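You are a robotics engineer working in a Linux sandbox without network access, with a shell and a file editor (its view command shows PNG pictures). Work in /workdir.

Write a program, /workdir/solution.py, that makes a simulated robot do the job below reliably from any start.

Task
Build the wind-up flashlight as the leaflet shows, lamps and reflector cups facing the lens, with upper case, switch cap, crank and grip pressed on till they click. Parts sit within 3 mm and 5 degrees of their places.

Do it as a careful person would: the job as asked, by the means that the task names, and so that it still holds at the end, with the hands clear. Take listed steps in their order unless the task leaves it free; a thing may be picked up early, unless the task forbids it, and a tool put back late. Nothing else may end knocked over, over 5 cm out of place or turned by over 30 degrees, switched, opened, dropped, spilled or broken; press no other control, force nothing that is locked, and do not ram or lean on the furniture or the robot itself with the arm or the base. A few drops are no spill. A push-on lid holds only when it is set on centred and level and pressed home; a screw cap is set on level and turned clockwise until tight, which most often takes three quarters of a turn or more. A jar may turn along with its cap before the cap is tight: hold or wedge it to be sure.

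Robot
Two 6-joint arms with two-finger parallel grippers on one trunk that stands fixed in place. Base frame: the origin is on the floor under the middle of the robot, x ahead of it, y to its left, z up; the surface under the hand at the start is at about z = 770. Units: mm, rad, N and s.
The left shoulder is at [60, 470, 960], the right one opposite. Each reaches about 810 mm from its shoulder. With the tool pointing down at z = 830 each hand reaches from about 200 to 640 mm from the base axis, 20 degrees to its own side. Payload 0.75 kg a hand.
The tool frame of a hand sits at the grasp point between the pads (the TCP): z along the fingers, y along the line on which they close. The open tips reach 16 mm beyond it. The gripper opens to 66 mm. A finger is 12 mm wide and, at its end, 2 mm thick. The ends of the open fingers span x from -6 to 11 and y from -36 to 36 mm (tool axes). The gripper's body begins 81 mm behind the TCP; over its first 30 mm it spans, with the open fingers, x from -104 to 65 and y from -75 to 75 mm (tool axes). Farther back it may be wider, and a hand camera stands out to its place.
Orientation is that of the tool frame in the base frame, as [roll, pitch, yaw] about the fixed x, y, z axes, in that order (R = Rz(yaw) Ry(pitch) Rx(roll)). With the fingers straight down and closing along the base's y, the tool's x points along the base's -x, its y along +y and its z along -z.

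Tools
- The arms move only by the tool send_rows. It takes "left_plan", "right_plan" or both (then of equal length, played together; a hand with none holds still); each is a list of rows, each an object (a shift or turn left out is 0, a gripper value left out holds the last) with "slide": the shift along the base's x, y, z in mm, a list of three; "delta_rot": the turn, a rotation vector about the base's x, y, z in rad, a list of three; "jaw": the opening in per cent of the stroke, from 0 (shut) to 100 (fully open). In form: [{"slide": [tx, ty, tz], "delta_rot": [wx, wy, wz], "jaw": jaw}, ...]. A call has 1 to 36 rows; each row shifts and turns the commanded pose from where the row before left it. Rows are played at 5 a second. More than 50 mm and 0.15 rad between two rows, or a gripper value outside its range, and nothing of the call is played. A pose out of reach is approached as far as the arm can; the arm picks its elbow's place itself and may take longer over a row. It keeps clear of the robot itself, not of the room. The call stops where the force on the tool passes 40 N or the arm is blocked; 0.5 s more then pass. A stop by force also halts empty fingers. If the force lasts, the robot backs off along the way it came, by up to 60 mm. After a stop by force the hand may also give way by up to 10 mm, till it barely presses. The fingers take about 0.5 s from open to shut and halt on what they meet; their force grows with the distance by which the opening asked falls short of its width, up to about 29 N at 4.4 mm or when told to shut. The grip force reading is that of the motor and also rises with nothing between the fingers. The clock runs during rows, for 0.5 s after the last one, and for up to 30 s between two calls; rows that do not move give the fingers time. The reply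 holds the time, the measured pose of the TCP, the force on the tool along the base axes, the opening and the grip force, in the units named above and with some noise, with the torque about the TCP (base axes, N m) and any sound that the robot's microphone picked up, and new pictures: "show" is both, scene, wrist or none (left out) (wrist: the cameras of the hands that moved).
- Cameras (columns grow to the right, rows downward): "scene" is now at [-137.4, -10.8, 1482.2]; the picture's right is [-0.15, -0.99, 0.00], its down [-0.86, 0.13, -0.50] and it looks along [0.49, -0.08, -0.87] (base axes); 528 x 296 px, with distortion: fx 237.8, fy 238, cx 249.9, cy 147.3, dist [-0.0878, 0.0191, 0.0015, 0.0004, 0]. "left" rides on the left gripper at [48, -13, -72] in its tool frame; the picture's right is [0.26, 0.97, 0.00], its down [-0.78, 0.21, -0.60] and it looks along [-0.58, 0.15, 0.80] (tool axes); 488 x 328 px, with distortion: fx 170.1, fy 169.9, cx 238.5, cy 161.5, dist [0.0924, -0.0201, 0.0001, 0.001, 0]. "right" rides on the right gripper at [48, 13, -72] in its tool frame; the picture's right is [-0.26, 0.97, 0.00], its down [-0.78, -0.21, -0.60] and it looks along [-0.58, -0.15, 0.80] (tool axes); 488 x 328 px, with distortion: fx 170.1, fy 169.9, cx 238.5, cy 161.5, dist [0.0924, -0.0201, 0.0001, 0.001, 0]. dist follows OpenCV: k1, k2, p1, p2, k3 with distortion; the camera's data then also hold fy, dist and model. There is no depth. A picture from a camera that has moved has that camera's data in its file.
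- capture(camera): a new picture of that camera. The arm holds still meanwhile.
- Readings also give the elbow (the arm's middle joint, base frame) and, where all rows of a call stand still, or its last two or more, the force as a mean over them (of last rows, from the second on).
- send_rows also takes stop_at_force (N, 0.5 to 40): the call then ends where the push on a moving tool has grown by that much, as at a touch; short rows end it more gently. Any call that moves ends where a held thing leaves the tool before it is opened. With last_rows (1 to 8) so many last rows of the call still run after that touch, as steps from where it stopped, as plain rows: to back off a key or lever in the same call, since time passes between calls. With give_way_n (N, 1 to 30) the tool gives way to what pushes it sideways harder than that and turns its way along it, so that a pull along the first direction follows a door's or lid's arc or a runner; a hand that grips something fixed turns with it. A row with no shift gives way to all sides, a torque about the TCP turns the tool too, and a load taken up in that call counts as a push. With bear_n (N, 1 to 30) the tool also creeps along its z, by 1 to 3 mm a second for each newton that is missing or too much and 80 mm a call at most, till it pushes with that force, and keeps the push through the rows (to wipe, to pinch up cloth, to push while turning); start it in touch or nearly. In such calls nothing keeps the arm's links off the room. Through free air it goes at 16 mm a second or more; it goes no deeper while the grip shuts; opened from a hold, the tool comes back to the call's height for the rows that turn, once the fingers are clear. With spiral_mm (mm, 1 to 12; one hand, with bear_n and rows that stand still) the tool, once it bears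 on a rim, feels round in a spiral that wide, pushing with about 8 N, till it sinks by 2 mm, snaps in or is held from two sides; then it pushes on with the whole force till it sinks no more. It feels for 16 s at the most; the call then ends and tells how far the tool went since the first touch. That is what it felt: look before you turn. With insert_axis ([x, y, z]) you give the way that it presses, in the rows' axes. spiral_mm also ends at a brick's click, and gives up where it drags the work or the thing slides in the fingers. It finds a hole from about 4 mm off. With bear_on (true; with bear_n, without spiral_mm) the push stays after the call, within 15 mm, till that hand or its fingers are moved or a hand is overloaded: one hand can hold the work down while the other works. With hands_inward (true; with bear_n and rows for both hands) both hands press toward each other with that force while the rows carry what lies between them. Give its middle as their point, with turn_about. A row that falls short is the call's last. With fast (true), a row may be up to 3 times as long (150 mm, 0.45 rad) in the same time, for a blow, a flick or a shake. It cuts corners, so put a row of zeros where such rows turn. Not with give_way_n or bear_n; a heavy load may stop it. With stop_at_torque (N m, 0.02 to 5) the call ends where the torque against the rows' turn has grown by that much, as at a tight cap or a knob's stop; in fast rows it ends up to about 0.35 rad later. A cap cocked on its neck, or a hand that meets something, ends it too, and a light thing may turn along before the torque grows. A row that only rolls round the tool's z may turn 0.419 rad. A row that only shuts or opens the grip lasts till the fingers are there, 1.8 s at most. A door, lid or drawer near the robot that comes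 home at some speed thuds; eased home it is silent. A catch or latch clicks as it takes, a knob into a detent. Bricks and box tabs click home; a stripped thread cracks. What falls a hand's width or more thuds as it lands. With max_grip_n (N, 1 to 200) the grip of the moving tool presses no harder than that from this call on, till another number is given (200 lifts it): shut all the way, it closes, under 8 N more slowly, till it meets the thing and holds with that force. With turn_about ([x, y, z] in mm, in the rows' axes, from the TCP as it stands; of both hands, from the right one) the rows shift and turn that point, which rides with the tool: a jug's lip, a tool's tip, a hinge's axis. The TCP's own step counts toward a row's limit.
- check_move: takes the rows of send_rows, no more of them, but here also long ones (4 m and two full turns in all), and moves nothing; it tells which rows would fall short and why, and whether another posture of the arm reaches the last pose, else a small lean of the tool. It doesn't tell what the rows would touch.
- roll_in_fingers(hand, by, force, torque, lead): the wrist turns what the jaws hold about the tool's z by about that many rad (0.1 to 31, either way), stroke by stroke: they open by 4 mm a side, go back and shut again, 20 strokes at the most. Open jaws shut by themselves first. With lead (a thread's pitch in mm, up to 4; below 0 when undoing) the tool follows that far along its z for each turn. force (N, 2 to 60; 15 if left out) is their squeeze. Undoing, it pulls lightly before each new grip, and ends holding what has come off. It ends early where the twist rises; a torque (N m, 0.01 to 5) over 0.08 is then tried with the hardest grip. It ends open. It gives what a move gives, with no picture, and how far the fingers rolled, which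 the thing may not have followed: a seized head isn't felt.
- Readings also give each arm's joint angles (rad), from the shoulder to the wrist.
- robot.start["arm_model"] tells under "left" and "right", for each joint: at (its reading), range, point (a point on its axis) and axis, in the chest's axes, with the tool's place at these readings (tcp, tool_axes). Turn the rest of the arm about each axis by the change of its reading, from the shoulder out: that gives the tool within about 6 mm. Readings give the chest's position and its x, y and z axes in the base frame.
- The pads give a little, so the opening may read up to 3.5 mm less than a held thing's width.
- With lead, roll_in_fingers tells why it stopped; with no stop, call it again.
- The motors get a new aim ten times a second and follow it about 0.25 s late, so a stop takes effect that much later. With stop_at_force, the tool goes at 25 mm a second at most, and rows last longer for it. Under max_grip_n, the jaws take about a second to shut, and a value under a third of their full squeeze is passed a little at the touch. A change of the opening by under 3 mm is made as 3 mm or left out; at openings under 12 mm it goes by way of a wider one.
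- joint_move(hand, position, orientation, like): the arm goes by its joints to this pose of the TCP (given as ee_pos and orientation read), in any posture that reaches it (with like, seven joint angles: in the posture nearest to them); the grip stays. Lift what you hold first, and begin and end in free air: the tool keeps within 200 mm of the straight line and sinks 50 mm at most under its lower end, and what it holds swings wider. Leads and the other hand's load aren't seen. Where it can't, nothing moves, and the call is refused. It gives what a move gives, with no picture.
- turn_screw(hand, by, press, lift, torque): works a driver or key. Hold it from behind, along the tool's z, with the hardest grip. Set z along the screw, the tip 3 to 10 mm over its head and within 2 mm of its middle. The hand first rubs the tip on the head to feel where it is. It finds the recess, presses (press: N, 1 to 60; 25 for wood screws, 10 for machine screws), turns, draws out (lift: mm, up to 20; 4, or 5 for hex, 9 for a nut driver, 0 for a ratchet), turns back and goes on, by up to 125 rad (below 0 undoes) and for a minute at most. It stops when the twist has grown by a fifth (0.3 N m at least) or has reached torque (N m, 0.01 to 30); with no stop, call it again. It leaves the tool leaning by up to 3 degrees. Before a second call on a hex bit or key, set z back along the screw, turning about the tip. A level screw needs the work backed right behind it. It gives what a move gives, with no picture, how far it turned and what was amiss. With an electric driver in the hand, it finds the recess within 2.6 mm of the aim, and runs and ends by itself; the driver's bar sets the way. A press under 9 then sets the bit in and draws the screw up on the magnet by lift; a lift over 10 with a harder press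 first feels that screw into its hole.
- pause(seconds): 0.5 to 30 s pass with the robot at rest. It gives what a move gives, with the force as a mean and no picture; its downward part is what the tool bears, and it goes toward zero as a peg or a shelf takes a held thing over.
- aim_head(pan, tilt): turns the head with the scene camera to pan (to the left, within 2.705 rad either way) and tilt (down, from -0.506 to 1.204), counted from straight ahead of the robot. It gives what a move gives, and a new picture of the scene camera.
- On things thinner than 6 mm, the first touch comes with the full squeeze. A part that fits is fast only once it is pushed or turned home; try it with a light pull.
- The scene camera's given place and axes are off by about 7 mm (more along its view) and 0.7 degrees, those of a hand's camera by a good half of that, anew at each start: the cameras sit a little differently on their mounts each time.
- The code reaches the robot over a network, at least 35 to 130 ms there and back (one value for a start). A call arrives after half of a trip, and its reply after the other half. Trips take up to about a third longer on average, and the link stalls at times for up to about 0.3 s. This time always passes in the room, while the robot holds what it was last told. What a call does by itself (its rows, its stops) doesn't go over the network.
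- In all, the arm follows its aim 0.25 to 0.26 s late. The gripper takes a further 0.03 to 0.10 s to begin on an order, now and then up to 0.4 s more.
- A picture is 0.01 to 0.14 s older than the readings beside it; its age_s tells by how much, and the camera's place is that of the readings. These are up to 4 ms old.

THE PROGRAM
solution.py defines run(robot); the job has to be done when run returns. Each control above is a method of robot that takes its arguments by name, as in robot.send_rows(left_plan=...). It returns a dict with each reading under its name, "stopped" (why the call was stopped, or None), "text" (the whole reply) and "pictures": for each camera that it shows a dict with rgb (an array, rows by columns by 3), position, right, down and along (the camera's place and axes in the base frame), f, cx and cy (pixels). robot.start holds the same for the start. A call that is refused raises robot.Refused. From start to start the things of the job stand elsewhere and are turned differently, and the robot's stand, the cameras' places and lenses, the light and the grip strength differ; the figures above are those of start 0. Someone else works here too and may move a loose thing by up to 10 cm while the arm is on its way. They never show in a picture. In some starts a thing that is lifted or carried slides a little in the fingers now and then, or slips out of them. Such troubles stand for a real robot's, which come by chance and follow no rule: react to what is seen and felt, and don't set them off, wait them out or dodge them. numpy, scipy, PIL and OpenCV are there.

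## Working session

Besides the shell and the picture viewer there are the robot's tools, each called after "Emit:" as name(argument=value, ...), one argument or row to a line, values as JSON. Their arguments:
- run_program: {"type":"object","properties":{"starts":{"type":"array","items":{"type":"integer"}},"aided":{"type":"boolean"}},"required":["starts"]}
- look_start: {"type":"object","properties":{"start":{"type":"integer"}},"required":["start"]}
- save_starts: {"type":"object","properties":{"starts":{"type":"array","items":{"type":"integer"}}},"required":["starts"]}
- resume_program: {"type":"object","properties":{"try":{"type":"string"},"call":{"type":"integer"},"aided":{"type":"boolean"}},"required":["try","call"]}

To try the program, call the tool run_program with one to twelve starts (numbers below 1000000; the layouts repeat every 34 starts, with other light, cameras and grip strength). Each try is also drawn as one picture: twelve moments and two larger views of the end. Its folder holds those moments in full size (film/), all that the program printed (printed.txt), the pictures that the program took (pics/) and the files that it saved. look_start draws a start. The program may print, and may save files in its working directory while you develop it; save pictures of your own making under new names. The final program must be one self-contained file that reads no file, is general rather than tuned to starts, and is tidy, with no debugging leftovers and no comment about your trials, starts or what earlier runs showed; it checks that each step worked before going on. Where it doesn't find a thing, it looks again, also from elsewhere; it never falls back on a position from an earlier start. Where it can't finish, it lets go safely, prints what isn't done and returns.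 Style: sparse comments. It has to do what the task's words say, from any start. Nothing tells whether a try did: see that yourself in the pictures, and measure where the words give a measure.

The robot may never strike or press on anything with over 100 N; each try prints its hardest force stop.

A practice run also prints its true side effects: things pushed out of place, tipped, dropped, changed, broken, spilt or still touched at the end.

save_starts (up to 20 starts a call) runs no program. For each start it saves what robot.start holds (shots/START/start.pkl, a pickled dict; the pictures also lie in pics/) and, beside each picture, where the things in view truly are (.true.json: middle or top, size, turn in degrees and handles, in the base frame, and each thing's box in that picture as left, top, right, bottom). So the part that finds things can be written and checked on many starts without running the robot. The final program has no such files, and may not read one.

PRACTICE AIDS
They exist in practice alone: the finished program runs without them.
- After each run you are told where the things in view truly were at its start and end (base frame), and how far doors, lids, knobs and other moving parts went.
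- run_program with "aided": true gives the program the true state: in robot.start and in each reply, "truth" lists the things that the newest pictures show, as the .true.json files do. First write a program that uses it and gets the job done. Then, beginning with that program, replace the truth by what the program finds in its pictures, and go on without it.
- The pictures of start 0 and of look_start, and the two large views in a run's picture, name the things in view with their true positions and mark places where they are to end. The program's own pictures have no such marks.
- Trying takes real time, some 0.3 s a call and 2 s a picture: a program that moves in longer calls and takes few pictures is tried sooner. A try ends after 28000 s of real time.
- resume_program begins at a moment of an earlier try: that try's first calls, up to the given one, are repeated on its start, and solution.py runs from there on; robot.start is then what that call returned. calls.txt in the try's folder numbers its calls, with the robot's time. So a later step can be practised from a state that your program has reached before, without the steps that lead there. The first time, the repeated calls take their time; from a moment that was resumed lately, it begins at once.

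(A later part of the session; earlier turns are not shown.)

```bash
cd /workdir; cat src/a_geom.py src/b_shape.py src/c_view.py
```

```text
from copy import copy

import cv2
import numpy as np
from scipy.linalg import block_diag
from scipy.spatial.transform import Rotation

DEG = np.pi / 180
EX, EY, EZ = np.eye(3)


# ---------------------------------------------------------------- geometry

def norm(v):
    return float(np.linalg.norm(v))


def unit(v):
    v = np.asarray(v, float)
    return v / (np.linalg.norm(v, axis=-1, keepdims=True) + 1e-12)


def rot(w):
    return cv2.Rodrigues(np.asarray(w, float))[0]


def rotvec(R):
    return Rotation.from_matrix(R).as_rotvec()


def frame(R=None, p=(0, 0, 0)):
    T = np.eye(4)
    if R is not None:
        T[:3, :3] = R
    T[:3, 3] = p
    return T


def shift(x=0.0, y=0.0, z=0.0):
    return frame(None, (x, y, z))


def turn(w):
    return frame(rot(w))


def inv(T):
    return frame(T[:3, :3].T, -T[:3, :3].T @ T[:3, 3])


def apply(T, X):
    return np.asarray(X, float) @ T[:3, :3].T + T[:3, 3]


def nudge(T, x):
    """T shifted by x[:3] and turned by x[3:] about its own origin, in outer axes."""
    return frame(rot(x[3:]) @ T[:3, :3], T[:3, 3] + x[:3])


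def gap(A, B):
    """The nudge that takes B to A."""
    return np.r_[A[:3, 3] - B[:3, 3], rotvec(A[:3, :3] @ B[:3, :3].T)]


def align(a, b):
    """The shortest rotation that takes direction a to b."""
    a, b = unit(a), unit(b)
    axis = np.cross(a, b)
    if norm(axis) < 1e-9:
        axis = np.cross(a, EX if abs(a[0]) < 0.9 else EY)
    return rot(unit(axis) * np.arccos(np.clip(a @ b, -1, 1)))


def angle(a, b):
    return float(np.arccos(np.clip(unit(a) @ unit(b), -1, 1)))


def wrap(a):
    return (a + np.pi) % (2 * np.pi) - np.pi


# ---------------------------------------------------------------- solid models

CORNERS = np.array([[x, y, z] for z in (0, 1) for y in (0, 1) for x in (0, 1)])
BLOCK_EDGES = np.array([(i, i + k) for k in (1, 2, 4) for i in range(8) if not i & k])
BLOCK_FACES = np.array([(0, 2, 6, 4), (1, 3, 7, 5), (0, 1, 5, 4), (2, 3, 7, 6), (0, 1, 3, 2), (4, 5, 7, 6)])
(VOID, TABLE, MAT, WOOD, ORANGE, STEEL, BRASS, GREEN, WHITE, YELLOW, RED, CYAN, BLACK, GREY, GLASS,
 HOLE, FINGER) = range(17)


def box(x, y, z, stuff):
    span = np.array([sorted(x), sorted(y), sorted(z)], float)
    return dict(corners=span[np.arange(3), CORNERS], stuff=stuff)


def rod(radius, z, stuff, at=(0, 0), bore=0.0, axes=None):
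    """A cylinder or tube from z[0] to z[1] along the third of axes."""
    axes = np.eye(3) if axes is None else axes
    return dict(radius=radius, bore=bore, half=abs(z[1] - z[0]) / 2, stuff=stuff, axes=axes,
                centre=axes @ [at[0], at[1], (z[0] + z[1]) / 2])


class Shape:
    """A union of six-sided blocks and cylinders that can be ray-cast and gives its edges."""

    def __init__(self, pieces, step=2.0):
        self.pieces = pieces
        blocks = [p for p in pieces if 'corners' in p]
        rods = [p for p in pieces if 'radius' in p]
        self.stuff = np.array([p['stuff'] for p in blocks + rods])
        self.corners = np.array([p['corners'] for p in blocks]).reshape(-1, 8, 3)
        quad = self.corners[:, BLOCK_FACES]
        normal = unit(np.cross(quad[:, :, 2] - quad[:, :, 0], quad[:, :, 3] - quad[:, :, 1]))
        middle = quad.mean(2)
        outward = ((middle - self.corners.mean(1, keepdims=True)) * normal).sum(-1, keepdims=True)
        self.normal = normal * np.sign(outward)
        self.offset = (self.normal * middle).sum(-1)
        self.radius, self.bore, self.half = (np.array([p[k] for p in rods], float) for k in ('radius', 'bore', 'half'))
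        self.centre = np.array([p['centre'] for p in rods]).reshape(-1, 3)
        self.axes = np.array([p['axes'] for p in rods]).reshape(-1, 3, 3)
        self.points, self.tangents = self.fixed_edges(step)

    def fixed_edges(self, step):
        points, tangents = [], []

        def along(length, least):
            n = max(least, int(length / step))
            return (np.arange(n)[:, None] + 0.5) / n

        for a, b in self.corners[:, BLOCK_EDGES].reshape(-1, 2, 3):
            t = along(norm(b - a), 1)
            points.append(a + t * (b - a))
            tangents.append(np.tile(unit(b - a), (len(t), 1)))
        for c, A, r0, r1, h in zip(self.centre, self.axes, self.radius, self.bore, self.half):
            for r, z in [(r, z) for r in (r0, r1) if r for z in (-h, h)]:
                t = 2 * np.pi * along(2 * np.pi * r, 12)
                points.append(c + r * (np.cos(t) * A[:, 0] + np.sin(t) * A[:, 1]) + z * A[:, 2])
                tangents.append(np.cos(t) * A[:, 1] - np.sin(t) * A[:, 0])
        self.runs = [along(2 * h, 1) * 2 - 1 for h in self.half]
        return np.vstack(points), np.vstack(tangents)

    def edges(self, eye):
        """Points and tangents of the sharp edges, and of the cylinders' outlines as seen from eye."""
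        points, tangents = [self.points], [self.tangents]
        for c, A, r, h, t in zip(self.centre, self.axes, self.radius, self.half, self.runs):
            e = (eye - c) @ A
            spread = np.arccos(min(1.0, r / (np.hypot(e[0], e[1]) + 1e-9)))
            for a in np.arctan2(e[1], e[0]) + np.array([spread, -spread]):
                points.append(c + A @ [r * np.cos(a), r * np.sin(a), 0] + t * h * A[:, 2])
                tangents.append(np.tile(A[:, 2], (len(t), 1)))
        return np.vstack(points), np.vstack(tangents)

    def cast(self, eye, rays):
        """For each ray: the parameter of its first hit (inf for none), the normal and the stuff there."""
        n = len(rays)
        every = np.arange(n)
        reach, normal, stuff = np.full(n, np.inf), np.zeros((n, 3)), np.zeros(n, int)
        if len(self.corners):
            slope = (self.normal.transpose(1, 0, 2) @ rays.T).astype(np.float32)
            t = (self.offset - self.normal @ eye).T[..., None].astype(np.float32) / (slope + 1e-12)
            entries = np.where(slope < 0, t, -1e9)
            enter, leave = entries.max(0), np.where(slope < 0, 1e9, t).min(0)
            enter[(enter > leave) | (enter < 0)] = np.inf
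            k = enter.argmin(0)
            reach, stuff = enter[k, every].astype(float), self.stuff[k]
            normal = self.normal[k, entries[:, k, every].argmax(0)]
        if len(self.radius):
            o = np.einsum('pi,pij->jp', eye - self.centre, self.axes)[..., None]
            d = self.axes.transpose(2, 0, 1) @ rays.T + 1e-12
            a = d[0] ** 2 + d[1] ** 2
            mid = -(o[0] * d[0] + o[1] * d[1]) / a
            rest = mid ** 2 - (o[0] ** 2 + o[1] ** 2) / a
            outer, inner = (np.sqrt(np.maximum(rest + r[:, None] ** 2 / a, 0)) for r in (self.radius, self.bore))
            level, thick = -o[2] / d[2], self.half[:, None] / np.abs(d[2])
            enter, leave = np.maximum(mid - outer, level - thick), np.minimum(mid + outer, level + thick)
            hollow = np.abs(enter - mid) < inner
            enter = np.where(hollow, mid + inner, enter)
            enter[(enter >= leave) | (enter < 0)] = np.inf
            k = enter.argmin(0)
            i = every[enter[k, every] < reach]
            k = k[i]
            reach[i], stuff[i] = enter[k, i], self.stuff[len(self.corners) + k]
            local = (o[:, k, 0] + reach[i] * d[:, k, i]).T
            flat = reach[i] == (level - thick)[k, i]
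            local = unit(np.where(flat[:, None], local * EZ, local * [1, 1, 0]))
            normal[i] = np.einsum('nij,nj->ni', self.axes[k], local * np.where(hollow[k, i], -1, 1)[:, None])
        return reach, normal, np.where(np.isfinite(reach), stuff, VOID)


def cast(bodies, rays):
    """First hits of rays from the origin on (shape, pose) pairs: depth, normal, stuff, index of the body."""
    n = len(rays)
    depth, normal, stuff, owner = np.full(n, 1e6), np.zeros((n, 3)), np.zeros(n, int), np.full(n, -1)
    for k, (shape, T) in enumerate(bodies):
        t, nrm, st = shape.cast(inv(T)[:3, 3], rays @ T[:3, :3])
        hit = t < depth
        depth[hit], normal[hit], stuff[hit], owner[hit] = t[hit], nrm[hit] @ T[:3, :3].T, st[hit], k
    return depth, normal, stuff, owner


# ---------------------------------------------------------------- pictures and model fitting

# For each stuff: its two log colour ratios, their spread, and its range of log brightness against the mat's.
LOOKS = {TABLE: (0.07, -0.14, 0.06, -2.2, -0.1), MAT: (-0.22, 0.14, 0.055, -1.4, 0.3), WOOD: (0.2, -0.43, 0.08, -1.5, 0.5),
         ORANGE: (0.58, -0.85, 0.13, -1.5, 0.5), STEEL: (-0.03, 0.0, 0.16, -2.0, 0.7), BRASS: (0.18, -0.65, 0.15, -1.7, 0.5),
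         GREEN: (-0.56, -0.48, 0.12, -1.8, 0.3), WHITE: (0.02, -0.08, 0.08, -0.7, 0.8), YELLOW: (0.1, -0.95, 0.15, -1.2, 0.6),
         RED: (0.92, -0.15, 0.12, -1.5, 0.4), CYAN: (-0.7, 0.2, 0.1, -1.3, 0.6), BLACK: (0.0, -0.03, 0.06, -2.6, 0.0),
         GREY: (0.01, -0.04, 0.06, -1.0, 0.7), GLASS: (-0.1, 0.02, 0.12, -0.9, 0.5), HOLE: (0.0, 0.0, 0.3, -3.0, 0.3),
         FINGER: (0.03, -0.09, 0.07, -2.6, -0.5)}
MAT_TONE = np.array([5.15, *LOOKS[MAT][:2]])


def tone(rgb):
    """Log brightness and two log colour ratios; shadows change only the first."""
    rgb = np.asarray(rgb, np.float32) + 12
    v = np.log(rgb)
    return np.stack([np.log((rgb[..., 0] + rgb[..., 1] + rgb[..., 2]) / 3), v[..., 0] - v[..., 1], v[..., 2] - v[..., 1]], -1)


def likeness(tones, stuff):
    """From 0 to 1: how well tones suit a stuff, in any shade and somewhat paler or deeper."""
    u, v, width, dark, bright = LOOKS[stuff]
    light = tones[..., 0] - float(MAT_TONE[0])
    depth = np.clip((tones[..., 1] * u + tones[..., 2] * v) / (u * u + v * v + 1e-6), 0.6, 1.35)
    off = ((tones[..., 1] - depth * u) ** 2 + (tones[..., 2] - depth * v) ** 2) / width ** 2
    return np.exp(-0.5 * (off + ((light - np.clip(light, dark, bright)) / 0.2) ** 2))


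def white_balance(picture):
    """Gains that bring the blue mat, which must be in the picture, to its usual colour."""
    tones = tone(cv2.blur(np.asarray(picture['rgb']), (3, 3)))
    blue = tones[(tones[..., 2] - tones[..., 1] > 0.16) & (tones[..., 1] < -0.08) & (tones[..., 2] > -0.08)]
    if len(blue) < 500:
        return None
    lit = blue[blue[:, 0] >= np.median(blue[:, 0])]
    off = MAT_TONE - np.median(lit, 0)
    return np.exp(1.08 * (np.array([off[1], 0, off[2]]) + off[0] - (off[1] + off[2]) / 3))


class View:
    """A picture without lens distortion. pose: the camera in the room; bodies: what rides with it."""
    ZOOM = 2
    maps = {}

    def __init__(self, picture, gains=1.0):
        rgb = np.asarray(picture['rgb'], np.uint8)
        self.h, self.w = rgb.shape[:2]
        self.f = float(picture['f'])
        self.c = np.array([picture['cx'], picture['cy']]) - 0.5
        key = (self.f, *self.c, self.h, self.w)
        if key not in self.maps:
            K = np.array([[self.f, 0, self.c[0]], [0, picture.get('fy', self.f), self.c[1]], [0, 0, 1]])
            ideal = np.array([[self.f, 0, self.c[0]], [0, self.f, self.c[1]], [0, 0, 1 / self.ZOOM]]) * self.ZOOM
            mx, my = cv2.initUndistortRectifyMap(K, np.array(picture.get('dist', np.zeros(5)), float), None, ideal,
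                                                 (self.w * self.ZOOM, self.h * self.ZOOM), cv2.CV_32FC1)
            inside = (mx > 1) & (mx < self.w - 2) & (my > 1) & (my < self.h - 2)
            self.maps[key] = mx, my, inside[::self.ZOOM, ::self.ZOOM]
        mx, my, self.inside = self.maps[key]
        self.fine = cv2.remap(rgb, mx, my, cv2.INTER_CUBIC, borderMode=cv2.BORDER_REPLICATE)
        self.gains = np.float32(gains)
        self.tones = tone(self.fine[::self.ZOOM, ::self.ZOOM] * self.gains)
        self.likenesses, self.slopes = {}, None
        axes = Rotation.from_matrix(np.array([picture[k] for k in ('right', 'down', 'along')]).T).as_matrix()
        self.pose = frame(axes, picture['position'])
        self.bodies = []

    def pixel(self, P):
        return P[..., :2] / np.maximum(P[..., 2:], 1e-3) * self.f + self.c

    def see(self, X):
        return self.pixel(apply(inv(self.pose), X))

    def rays(self, uv):
        uv = np.asarray(uv, float)
        return np.concatenate([(uv - self.c) / self.f, np.ones(uv.shape[:-1] + (1,))], -1)

    def on_plane(self, uv, z):
        d = self.rays(uv) @ self.pose[:3, :3].T
        return self.pose[:3, 3] + d * (z - self.pose[2, 3]) / np.minimum(d[..., 2:], -1e-3)

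    def shows(self, uv):
        i = np.clip(np.rint(uv), 0, [self.w - 1, self.h - 1]).astype(int)
        return self.inside[i[..., 1], i[..., 0]] & (np.abs(i - uv).max(-1) < 1)

    def sample(self, uv):
        m = (np.asarray(uv) * self.ZOOM).astype(np.float32)
        return cv2.remap(self.fine, m, None, cv2.INTER_LINEAR, borderMode=cv2.BORDER_REPLICATE) * self.gains

    def like(self, stuff):
        if stuff not in self.likenesses:
            self.likenesses[stuff] = likeness(cv2.GaussianBlur(self.tones, (3, 3), 0.6), stuff).astype(np.float16)
        return self.likenesses[stuff]

    def suits(self, stuff, uv):
        """The likeness at pixels uv, each row of them to its own stuff."""
        x, y = (np.clip(np.rint(uv[..., k]), 0, n - 1).astype(int) for k, n in enumerate((self.w, self.h)))
        result = np.ones(x.shape, np.float32)
        for s in set(stuff) - {VOID}:
            result[stuff == s] = self.like(s)[y[stuff == s], x[stuff == s]]
        return result


class Outline:
    """The edge points of a shape at pose T that a view shows, with the stuff on their two sides."""

    def __init__(self, view, shape, T, others=()):
        to_cam = inv(view.pose)
        C = to_cam @ T
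        X, tangent = shape.edges(inv(C)[:3, 3])
        P = apply(C, X)
        index = np.flatnonzero((P[:, 2] > 20) & view.shows(view.pixel(P)))
        P, tangent = P[index], tangent[index] @ C[:3, :3].T
        uv = view.pixel(P)
        run = tangent[:, :2] - P[:, :2] / P[:, 2:] * tangent[:, 2:]
        normal = unit(run) @ [[0, 1], [-1, 0]]
        bodies = [(shape, C)] + [(s, to_cam @ S) for s, S in others] + view.bodies
        sides = np.array([-0.12, 0.12])[:, None, None] * normal + uv
        depth, facing, stuff, owner = (a.reshape((2, len(uv)) + a.shape[1:])
                                       for a in cast(bodies, view.rays(sides.reshape(-1, 2))))
        on = (np.abs(depth - P[:, 2]) < 0.018 * P[:, 2]) & (owner == 0)
        step = np.abs(depth[0] - depth[1]) > 0.02 * P[:, 2]
        real = (stuff[0] != stuff[1]) | step | ((facing[0] * facing[1]).sum(-1) < 0.7)
        keep = on.any(0) & real & (depth.min(0) > 0.982 * P[:, 2]) & (np.linalg.norm(run, axis=1) > 0.25)
        flip = ~on[0]
        normal[flip] *= -1
        stuff = np.where(flip, stuff[::-1], stuff)
        self.view = view
        self.index, self.uv, self.normal = index[keep], uv[keep], normal[keep]
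        self.X = X[self.index]
        self.inner, self.outer = stuff[:, keep]
        self.border = self.inner != self.outer
        self.length = (np.linalg.norm(run, axis=1) * view.f / P[:, 2])[keep]
        if view.bodies and len(self.uv):
            near = self.uv + np.array([-2.0, 2.0])[:, None, None] * self.normal
            depth, _, stuff, _ = cast(view.bodies, view.rays(near.reshape(-1, 2)))
            hidden = (stuff == FINGER).reshape(2, -1) & (depth.reshape(2, -1) < P[keep, 2] + 3)
            self.only(~hidden.any(0) | (self.inner == FINGER))

    def only(self, keep):
        for k in ('index', 'uv', 'normal', 'X', 'inner', 'outer', 'border', 'length'):
            setattr(self, k, getattr(self, k)[keep])
        return self

    def agreement(self, uv):
        """How well the colours beside places uv (a row for each point) suit the point's two sides."""
        out = 1.5 * self.normal[:, None]
        inner, outer = self.view.suits(self.inner, uv - out), self.view.suits(self.outer, uv + out)
        return (0.2 + 0.8 * inner) * (0.35 + 0.65 * outer)

    def search(self, uv, reach):
        """Where the picture's edges lie along the normals from uv: offsets, and strengths from 0 to 1."""
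        t = np.arange(-reach - 2, reach + 2.01, 0.5)
        line = uv[:, None] + t[:, None] * self.normal[:, None]
        aside = (self.normal @ [[0, 1], [-1, 0]])[:, None] * 0.9
        rgb = sum(self.view.sample(line + s * aside) for s in (-1, 0, 1)) / 3
        change = tone(rgb)
        change = change[:, 3:] - change[:, :-3]
        colour = np.where(self.border, 2.5, 1.0)[:, None]
        power = np.sqrt(change[..., 0] ** 2 + colour ** 2 * (change[..., 1:] ** 2).sum(-1))
        sharp = np.linalg.norm(rgb[:, 3:] - rgb[:, :-3], axis=-1)
        t = (t[3:] + t[:-3])[1:-1] / 2
        mid = sharp[:, 1:-1]
        peak = (mid >= sharp[:, :-2]) & (mid > sharp[:, 2:])
        power = np.maximum(power[:, 1:-1], np.maximum(power[:, 2:], power[:, :-2]))
        strength = np.where(peak, power ** 2 / (power ** 2 + 0.15 ** 2), 0)
        strength = strength * self.agreement(uv[:, None] + t[:, None] * self.normal[:, None])
        merit = strength * np.sqrt(power) * np.exp(-0.5 * (t / (0.6 * reach + 0.3)) ** 2)
        k = merit.argmax(1)
        i = np.arange(len(k))
        a, b, c = sharp[i, k], sharp[i, k + 1], sharp[i, k + 2]
        return t[k] + 0.25 * np.clip((c - a) / (2 * b - a - c + 1e-6), -1, 1), strength[i, k]


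def spread(shift_mm, turn_deg, axes=None):
    """The information matrix of a pose that is known to these sigmas, along the given axes."""
    sigma = np.r_[np.ones(3) * shift_mm, np.ones(3) * turn_deg * DEG]
    A = np.kron(np.eye(2), np.eye(3) if axes is None else axes)
    return A @ np.diag(sigma ** -2.0) @ A.T


def edge_rows(outline, T):
    """Pixel places of an outline's points for the pose T, and their change along the normals with a nudge."""
    view = outline.view
    W = apply(T, outline.X)
    P = apply(inv(view.pose), W)
    n = outline.normal
    g = np.c_[n, -(n * P[:, :2]).sum(1) / P[:, 2]] * view.f / P[:, 2:] @ view.pose[:3, :3].T
    return view.pixel(P), np.c_[g, np.cross(W - T[:3, 3], g)]


class Fit:
    """Refines the pose of a shape so that its edges lie on those in the views, where bright things bloom a little."""

    def __init__(self, views, shape, T, info, others=(), reaches=(5, 3, 2, 1.5), prior=None, trust=0.3, bloom=0.4):
        prior = T if prior is None else prior
        self.info, self.score, self.count = info, 0.0, 0
        drawn, outlines = None, []
        for reach in reaches:
            if drawn is None or norm(gap(T, drawn) * [1, 1, 1, 25, 25, 25]) > 1.0:
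                drawn = T
                outlines = [o for o in (Outline(v, shape, T, others) for v in views) if len(o.uv) > 3]
            if not outlines:
                break
            rows, offsets, strengths = [], [], []
            for o in outlines:
                uv, J = edge_rows(o, T)
                offset, strength = o.search(uv, reach)
                rows.append(J)
                offsets.append(offset)
                strengths.append(strength)
            J, offset, strength = np.vstack(rows), np.concatenate(offsets), np.concatenate(strengths)
            worth = np.concatenate([np.where(o.border, 1.0, 0.4) * np.minimum(o.length, 1.5) for o in outlines])
            J = np.c_[J, np.concatenate([o.border for o in outlines])]
            known = block_diag(info, bloom ** -2.0)
            x, away = np.zeros(7), np.r_[gap(T, prior), 0]
            for width in np.array([1.0, 0.6, 0.4, 0.3, 0.25]) * reach:
                w = trust * worth * strength / (1 + ((offset - J @ x) / width) ** 2) ** 2 / (0.35 + 0.25 * reach) ** 2
                H = known + J.T @ (w[:, None] * J)
                x = np.linalg.solve(H, J.T @ (w * offset) - known @ away)
            self.info, self.bloom = H[:6, :6] - np.outer(H[6, :6], H[6, :6]) / H[6, 6], x[6]
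            T = nudge(T, x[:6])
            self.miss = offset - J @ x
            self.hits = strength * np.exp(-0.5 * (self.miss / 0.6) ** 2)
            self.count, self.score = float(worth.sum()), float(worth @ self.hits / worth.sum())
        self.T, self.outlines = T, outlines
        self.sigma = np.sqrt(np.diag(np.linalg.inv(self.info)))


def slide(outline, radius, step=1.5, count=1):
    """The best shifts of an outline across its picture, as (score, shift in pixels)."""
    view = outline.view
    if view.slopes is None:
        t = cv2.GaussianBlur(view.tones, (0, 0), 0.8) * np.float32([1, 2.5, 2.5])
        gx, gy = (cv2.Sobel(t, -1, 1 - k, k, scale=0.25) for k in (0, 1))
        xx, xy, yy = ((a * b).sum(-1) for a, b in ((gx, gx), (gx, gy), (gy, gy)))
        turns = [(np.float32(np.cos(a)), np.float32(np.sin(a))) for a in np.arange(8) * np.pi / 8]
        power = np.sqrt(np.abs([xx * c * c + 2 * xy * c * s + yy * s * s for c, s in turns]))
        power = np.maximum(power - 0.5 * np.roll(power, 4, 0), 0)
        view.slopes = (power / (power + 0.15) * view.inside).astype(np.float16)
    outline = copy(outline).only(np.linspace(0, len(outline.uv) - 1, min(len(outline.uv), 150)).astype(int))
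    bins = np.rint(np.arctan2(outline.normal[:, 1], outline.normal[:, 0]) * 8 / np.pi).astype(int) % 8
    t = np.arange(-radius, radius + 0.01, step)
    uv = (outline.uv[:, None] + np.stack(np.meshgrid(t, t), -1).reshape(-1, 2)).astype(np.float32)
    x, y = (np.clip(np.rint(uv[..., k]), 0, n - 1).astype(int) for k, n in enumerate((view.w, view.h)))
    worth = np.where(outline.border, 1.0, 0.3)
    score = (worth / worth.sum()) @ (view.slopes[bins[:, None], y, x] * outline.agreement(uv))
    score = score.reshape(len(t), len(t)).astype(np.float32)
    peaks = np.argwhere(score >= cv2.dilate(score, np.ones((3, 3))))
    best = sorted(peaks, key=lambda p: -score[p[0], p[1]])[:count]
    return [(float(score[i, j]), np.array([t[j], t[i]])) for i, j in best]


def hunt(views, shape, T, info, others=(), tries=1, prior=None):
    """A fit from a rough pose: it starts from several likely poses, each slid to where it suits a view best."""
    doubt = np.linalg.inv(info)
    draws = np.random.default_rng(0).multivariate_normal(np.zeros(6), doubt, tries)
    draws[0] = 0
    starts = []
    for k, x in enumerate(draws):
        S = nudge(T, x)
        outline = Outline(views[k % len(views)], shape, S, others)
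        if len(outline.uv) < 8:
            continue
        middle = apply(S, outline.X.mean(0))
        to_cam = inv(outline.view.pose)
        P = apply(to_cam, middle)
        H = np.c_[np.eye(2), -P[:2] / P[2]] * outline.view.f / P[2] @ to_cam[:3, :3]
        H = H @ np.c_[np.eye(3), np.cross(np.eye(3), middle - S[:3, 3]).T]
        blur = H @ doubt @ H.T
        radius = np.clip(3 * np.sqrt(np.linalg.eigvalsh(blur)[-1]), 3, 60)
        centre = -H @ x
        outline.uv = outline.uv + centre
        score, d = slide(outline, radius, max(1.5, radius / 16))[0]
        starts.append((score, nudge(S, doubt @ H.T @ np.linalg.solve(blur, d + centre))))
    starts = [S for _, S in sorted(starts, key=lambda s: -s[0])[:(tries + 3) // 4]] or [T]
    fits = [Fit(views, shape, S, info, others, (6, 4, 3, 2, 1.5), T if prior is None else prior) for S in starts]
    return max(fits, key=lambda f: f.score)
```

```bash
cd /workdir; cat src/d_models.py src/e_kinematics.py src/f_arm.py
```

```text
# ---------------------------------------------------------------- the hand and the bench

def fingers(width):
    sections = [(16, -4.4, 5.3, 0, 1.5), (-6, -12.4, 9.4, 2.2, 11.9), (-40, -24.9, 17.5, 5.6, 23.1),
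                (-44, -25, 24, 6, 25), (-70, -25, 27, 8, 28)]
    return [dict(stuff=FINGER, corners=np.array([[s[1 + i], side * (width / 2 + s[3 + j]), s[0]]
                                                 for s in pair for j in (0, 1) for i in (0, 1)]))
            for pair in zip(sections, sections[1:]) for side in (-1, 1)]


# The bench has its origin under the middle of the lower case, on the mat; x points to the lens.
MAT_X, MAT_Y, MAT_THICK, TABLE_Z = (-279.5, 279.5), (-170, 49.5), 9.0, 770.0
FLOOR, WALL = 3.2, 19.4
POSTS = [(-32, 17.1, 24.2), (-8, 21.8, 28.7), (18.1, 26.3, 33.1)]
HOLDERS = 135, 195


def lower_case():
    pieces = [box((-75, 75), (-28, 28), (0, FLOOR), ORANGE), box((-75, -72), (-28, 28), (0, WALL), ORANGE),
              rod(14.2, (FLOOR, 8.3), ORANGE, (-52, 0), 12.4)]
    for s in (-1, 1):
        pieces += [box((-75, 75), (s * 28, s * 25), (0, WALL), ORANGE), rod(9.5, (FLOOR, 8.3), ORANGE, (34.1, s * 15.2), 7.9)]
        pieces += [box(x, (s * 20.7, s * 27), (FLOOR, 17.6), ORANGE) for x in ((46.3, 48.3), (52.3, 54.3), (67.3, 69.2), (73.2, 75))]
    for x, shoulder_z, top in POSTS:
        pieces += [rod(3.5, (FLOOR, shoulder_z), ORANGE, (x, 0)), rod(1.3, (shoulder_z, top), STEEL, (x, 0))]
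    return pieces


def fixtures():
    pieces = [box(MAT_X, MAT_Y, (-MAT_THICK, 0), MAT)]
    for s in (-1, 1):
        pieces += [box((s * 75.9, s * 83.8), (-36.8, 36.8), (0, 6.3), WOOD)]
        pieces += [box((s * 20, s * 83.8), (t * 28.9, t * 36.8), (0, 6.3), WOOD) for t in (-1, 1)]
        pieces += [box((x + s * 1.9, x + s * 7), (-20, 20), (0, 8.5), WOOD) for x in HOLDERS]
    return pieces


# ---------------------------------------------------------------- kinematics

JOINTS = [0, 1, 3, 4, 5, 6]
LOWEST = np.array([-3.05, -1.81, 0.035, -3.05, -1.83, -3.05])
HIGHEST = np.array([3.05, 1.22, 3.10, 3.05, 2.19, 3.05])
ELBOW, FOREARM, HAND = np.array([59.6, 0, 300]), 300.0, 199.8
UPPER, KINK = norm(ELBOW), np.arctan2(ELBOW[0], ELBOW[2])
DOWN = np.diag([-1.0, 1, -1])


def shoulder(side):
    return np.array([60.0, -470 * side, 960])


def chain(side, q):
    """The frames of the six joints and of the tool, and the Jacobian. side: 1 right, -1 left."""
    axes = [EZ * side, EY, EY, EZ * side, EY, EZ * side]
    T, frames = shift(*shoulder(side)), []
    for axis, a, link in zip(axes, q, (0, ELBOW, 0, EZ * FOREARM, 0, EZ * HAND)):
        frames.append(T @ turn(axis * a))
        T = frames[-1] @ frame(None, link)
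    frames = np.array(frames + [T])
    axes = np.einsum('nij,nj->ni', frames[:6, :3, :3], axes)
    return frames, np.c_[np.cross(axes, T[:3, 3] - frames[:6, :3, 3]), axes].T


def forward(side, q):
    return chain(side, q)[0][6]


def backward(side, T):
    """Joint angles for one or many tool poses, and the distances from the shoulder to the wrist."""
    R = T[..., :3, :3]
    w = T[..., :3, 3] - HAND * R[..., 2] - shoulder(side)
    waist, out, far = np.arctan2(w[..., 1], w[..., 0]), np.hypot(w[..., 0], w[..., 1]), np.linalg.norm(w, axis=-1)
    a = np.arctan2(out, w[..., 2]) - np.arccos(np.clip((UPPER ** 2 + far ** 2 - FOREARM ** 2) / (2 * UPPER * far), -1, 1))
    b = np.arctan2(out - UPPER * np.sin(a), w[..., 2] - UPPER * np.cos(a))
    c, s, cb, sb = np.cos(waist), np.sin(waist), np.cos(b), np.sin(b)
    M = np.moveaxis(np.array([[c * cb, s * cb, -sb], [-s, c, 0 * c], [c * sb, s * sb, cb]]), (0, 1), (-2, -1)) @ R
    q = [side * waist, a - KINK, b - a + KINK, side * np.arctan2(M[..., 1, 2], M[..., 0, 2]),
         np.arccos(np.clip(M[..., 2, 2], -1, 1)), side * np.arctan2(M[..., 2, 1], -M[..., 2, 0])]
    return np.stack(q, -1), far


def read_joints(name, reply):
    """The coarse joint readings, refined by the finer reading of the tool's place."""
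    side = 1 if name == 'right' else -1
    q = np.array(reply[name + '_joint angles'])[JOINTS]
    frames, J = chain(side, q)
    T = frame(Rotation.from_euler('xyz', reply[name + '_orientation']).as_matrix(), reply[name + '_ee_pos'])
    w = np.repeat([0.07, 0.0012], 3) ** -2.0
    return q + np.linalg.solve(J.T @ (w[:, None] * J) + np.eye(6) / 0.0005 ** 2, J.T @ (w * gap(T, frames[6])))


class Calibration:
    """What the readings of one arm miss, learnt from its pictures of the bench by a Kalman filter."""
    OFFSET, LOCAL, FLANGE, BASE = slice(0, 6), slice(6, 12), slice(12, 18), slice(18, 21)
    SIGMA = np.r_[0.02, 0.015, 0.015, [0.035] * 3, [0.001] * 3, [0.002] * 3, [0.5] * 3, [0.004] * 3, 12, 12, 1]

    def __init__(self, side):
        self.side, self.error, self.doubt = side, np.zeros(21), np.diag(self.SIGMA ** 2)
        self.error[self.FLANGE][:3] = 3.4, 0, -1.0
        self.last = None

    def flange(self):
        return nudge(np.eye(4), self.error[self.FLANGE])

    def tool(self, q, about=None):
        """The true pose of the tool at readings q; with about, also how that point moves with the errors."""
        e = self.error
        frames, J = chain(self.side, q + e[self.OFFSET] + e[self.LOCAL])
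        T = shift(*e[self.BASE]) @ frames[6] @ self.flange()
        if about is None:
            return T
        H = np.c_[J, J, np.kron(np.eye(2), frames[6, :3, :3]), np.eye(6, 3)]
        H[:3] += np.cross(H[3:].T, about - frames[6, :3, 3] - e[self.BASE]).T
        return T, H

    def rough_joints(self, T):
        q, far = backward(self.side, shift(*-self.error[self.BASE]) @ T @ inv(self.flange()))
        return q - self.error[self.OFFSET], far

    def joints(self, T):
        q = self.rough_joints(T)[0]
        for _ in range(3):
            q = q + wrap(self.rough_joints(T)[0] - self.rough_joints(self.tool(q))[0])
        return q

    def expect(self, q, about):
        """The tool's pose at q and its covariance about a point. Local errors fade as the joints move."""
        if self.last is not None:
            keep = np.ones(21)
            keep[self.LOCAL] = np.exp(-np.abs(q - self.last) / 0.3 - norm(q - self.last) / 0.8 - 0.02)
            self.error *= keep
            self.doubt = self.doubt * np.outer(keep, keep) + np.diag((1 - keep ** 2) * self.SIGMA ** 2)
        self.last = q
        T, H = self.tool(q, about)
        return T, H @ self.doubt @ H.T + np.diag([0.15] * 3 + [0.001] * 3) ** 2

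    def learn(self, q, about, T, doubt):
        """Takes in the tool's pose T at q with its covariance, as found by a fit that began with expect()."""
        for turn_no in range(2):
            guess, H = self.tool(q, about)
            if not turn_no:
                before = H @ self.doubt @ H.T + np.diag([0.15] * 3 + [0.001] * 3) ** 2
                gain = self.doubt @ H.T @ np.linalg.inv(before)
            lever = shift(*apply(inv(T), about))
            self.error = self.error + gain @ gap(T @ lever, guess @ lever)
        self.doubt = self.doubt - gain @ (before - doubt) @ gain.T


# ---------------------------------------------------------------- one arm

class Slack:
    """How far each joint's command leads it within its friction band, tracked by a particle filter."""
    BAND = np.array([3, 14, 8, 3, 4, 3]) * 1e-3

    def __init__(self, n=400):
        self.random = np.random.default_rng(1)
        self.band = self.BAND[:, None] * np.exp(0.3 * self.random.normal(size=(6, n)))
        self.forget()

    def forget(self):
        self.lead = self.band * self.random.uniform(-1, 1, self.band.shape)

    def follow(self, ordered, moved, seconds, noise, free):
        """Updates the particles after a move. When the tool is not free, the lead beyond the band is a push."""
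        shape = self.band.shape
        lead = self.lead + ordered[:, None] + noise @ self.random.normal(size=(noise.shape[1], shape[1]))
        if not free:
            self.lead = lead - moved[:, None]
            return
        held = np.clip(lead, -self.band, self.band) * np.exp(-seconds / 17)
        off = (lead - held - moved[:, None]) / (0.0006 + 0.05 * np.abs(moved[:, None]))
        weight = np.cumsum((1 + off ** 2 / 4) ** -2.5, 1)
        picks = np.array([np.searchsorted(w, (np.arange(shape[1]) + 0.5) / shape[1] * w[-1]) for w in weight])
        self.lead = np.take_along_axis(held, picks, 1)
        usual = self.BAND[:, None]
        band = np.take_along_axis(self.band, picks, 1)
        self.band = usual * (band / usual) ** 0.995 * np.exp(0.025 * self.random.normal(size=shape))

    def best_shift(self, to_joints, to_miss, miss):
        """The shift of the command that is likeliest to remove a miss."""
        band, lead = self.band[:, ::8], self.lead[:, ::8]
        best = np.linalg.solve(to_miss @ to_joints, miss)
        for width in 5.0, 2.5, 1.2, 0.6, 0.3, 0.15:
            shifts = best + width * np.r_[np.zeros((1, 3)), self.random.normal(size=(150, 3))]
            ahead = lead + (shifts @ to_joints.T)[..., None]
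            gain = to_miss @ (ahead - 0.95 * np.clip(ahead, -band, band))
            cost = ((gain.mean(2) - miss) ** 2 + 0.4 * gain.var(2)).sum(1) + 0.004 * (shifts ** 2).sum(1)
            best = shifts[cost.argmin()]
        return best


class Arm:
    def __init__(self, robot, name):
        self.robot, self.name, self.side = robot, name, 1 if name == 'right' else -1
        self.calibration, self.slack = Calibration(self.side), Slack()
        self.mount, self.gains = None, np.ones(3)
        self.read(robot.start)

    def read(self, reply):
        self.reply, self.time = reply, reply['time']
        self.q = read_joints(self.name, reply)
        self.width = reply[self.name + '_width']

    @property
    def pose(self):
        return self.calibration.tool(self.q)

    def commanded(self, q):
        """The pose to command so that the joints, which sag, centre on q."""
        return forward(self.side, q + chain(self.side, q)[1][2] * [0, 4.2e-5, 2.5e-5, 0, 0, 0])

    def send(self, steps, ordered=np.zeros(6), jaw=None, free=True, **options):
        """Plays steps (shift and turn) that change the joints' commands by ordered. False if stopped."""
        rows = []
        for d in steps:
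            n = int(max(norm(d[:3]) / 48, norm(d[3:]) / 0.145)) + 1
            rows += [dict(slide=(d[:3] / n).tolist(), delta_rot=(d[3:] / n).tolist()) for _ in range(n)]
        if jaw is not None:
            rows[0]['jaw'] = float(np.clip(jaw / 0.66, 0, 100))
        q, then = self.q, self.time
        for k in range(0, len(rows), 36):
            self.read(self.robot.send_rows(**{self.name + '_plan': rows[k:k + 36]}, **options))
            if self.reply['stopped']:
                self.slack.forget()
                return False
        rough = np.linalg.pinv(chain(self.side, self.q)[1])[:, 3:] * 0.004 * np.any(np.array(steps)[:, 3:])
        noise = np.c_[np.diag(0.0005 * np.any(steps) + 0.004 * np.abs(ordered)), rough]
        self.slack.follow(ordered, self.q - q, min(self.time - then - 0.2 * len(rows), 20), noise, free)
        return True

    def follow(self, path, **options):
        """Goes along joint angles, taking up the slack wherever a joint turns round."""
        path = np.vstack([self.q, path])
        band, leads = self.slack.band.mean(1), [self.slack.lead.mean(1)]
        for step in np.diff(path, axis=0):
            leads.append(np.clip(leads[-1] + 6 * step, -0.9 * band, 0.9 * band))
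        aims = path + leads
        poses = [self.commanded(q) for q in aims]
        return self.send(list(map(gap, poses[1:], poses)), aims[-1] - aims[0], **options)

    def to_joints(self):
        return np.linalg.pinv(chain(self.side, self.q + self.slack.lead.mean(1))[1])[:, :3]

    def slide(self, shifts, **options):
        """Pure shifts of the command; they are carried out more finely than turns."""
        return self.send([np.r_[d, 0, 0, 0] for d in shifts], self.to_joints() @ np.sum(shifts, 0), **options)

    def line(self, T, step=12.0, **options):
        """A straight move that slows down at its end."""
        start = self.pose
        d = gap(T, start)
        n = int(max(norm(d[:3]) / step, norm(d[3:]) / 0.08)) + 2
        t = 1 - (1 - np.arange(1, n + 1) / n) ** 1.6
        return self.follow([self.calibration.joints(nudge(start, d * k)) for k in t], **options)

    def step(self, point, goal, weights=(1, 1, 0.5), **options):
        """One fine step that brings a point of the tool to a goal."""
        here = apply(self.pose, point)
        W = np.diag(weights)
        J = self.calibration.tool(self.q, here)[1][:3, :6]
        d = self.slack.best_shift(self.to_joints(), W @ J, W @ (goal - here))
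        return self.slide([0.75 * d, 0.25 * d] if norm(d) > 3 else [d], **options)

    def settle(self, point, goal, tolerance=0.35, tries=6):
        for k in range(tries):
            if norm((goal - apply(self.pose, point)) * [1, 1, 0.4]) < tolerance:
                return k
            self.step(point, goal)
        return tries

    def travel(self, T, floor, jaw=None):
        """A move by the joints in which the tool stays above the floor height."""
        q0, q1 = self.q, self.calibration.joints(T)
        poses = np.array([self.calibration.tool(q0 + (q1 - q0) * t) for t in np.linspace(0, 1, 13)])
        length = sum(max(norm(d[:3]) / 30, norm(d[3:]) / 0.1) for d in map(gap, poses[1:], poses))
        n = int(length) + 3
        path = []
        for t in np.arange(1, n + 1) / n:
            q = q0 + (q1 - q0) * (0.35 * t + 0.65 * t * t * (3 - 2 * t))
            pose = self.calibration.tool(q)
            if pose[2, 3] < floor and t < 1:
                q = self.calibration.joints(shift(z=floor - pose[2, 3]) @ pose)
            path.append(q)
        return self.follow(path, jaw=jaw)

    def grip(self, width, **options):
        return self.send(np.zeros((3, 6)), jaw=width, **options)

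    def shot(self):
        self.send(np.zeros((1, 6)), show='wrist')
        return self.reply['pictures'][self.name]

    def view(self, picture, q, width):
        view = View(picture, self.gains)
        view.pose = self.calibration.tool(q) @ self.mount
        view.bodies = [(Shape(fingers(width), 50), inv(self.mount))]
        return view

    def find_fingers(self, pictures, q):
        """Colour gains and the camera's true place on the hand, from pictures with open fingers."""
        self.gains = np.median([g for g in map(white_balance, pictures) if g is not None], 0)
        given = [inv(forward(self.side, a)) @ View(p).pose for p, a in zip(pictures, q)]
        view = View({**pictures[0], 'rgb': np.mean([p['rgb'] for p in pictures], 0)}, self.gains)
        view.pose = inv(self.calibration.flange()) @ nudge(given[0], np.mean([gap(T, given[0]) for T in given], 0))
        fit = hunt([view], Shape(fingers(self.width)[:4]), np.eye(4), spread(3.5, 0.5), tries=24)
        self.mount = inv(fit.T) @ view.pose
        return fit.score
```

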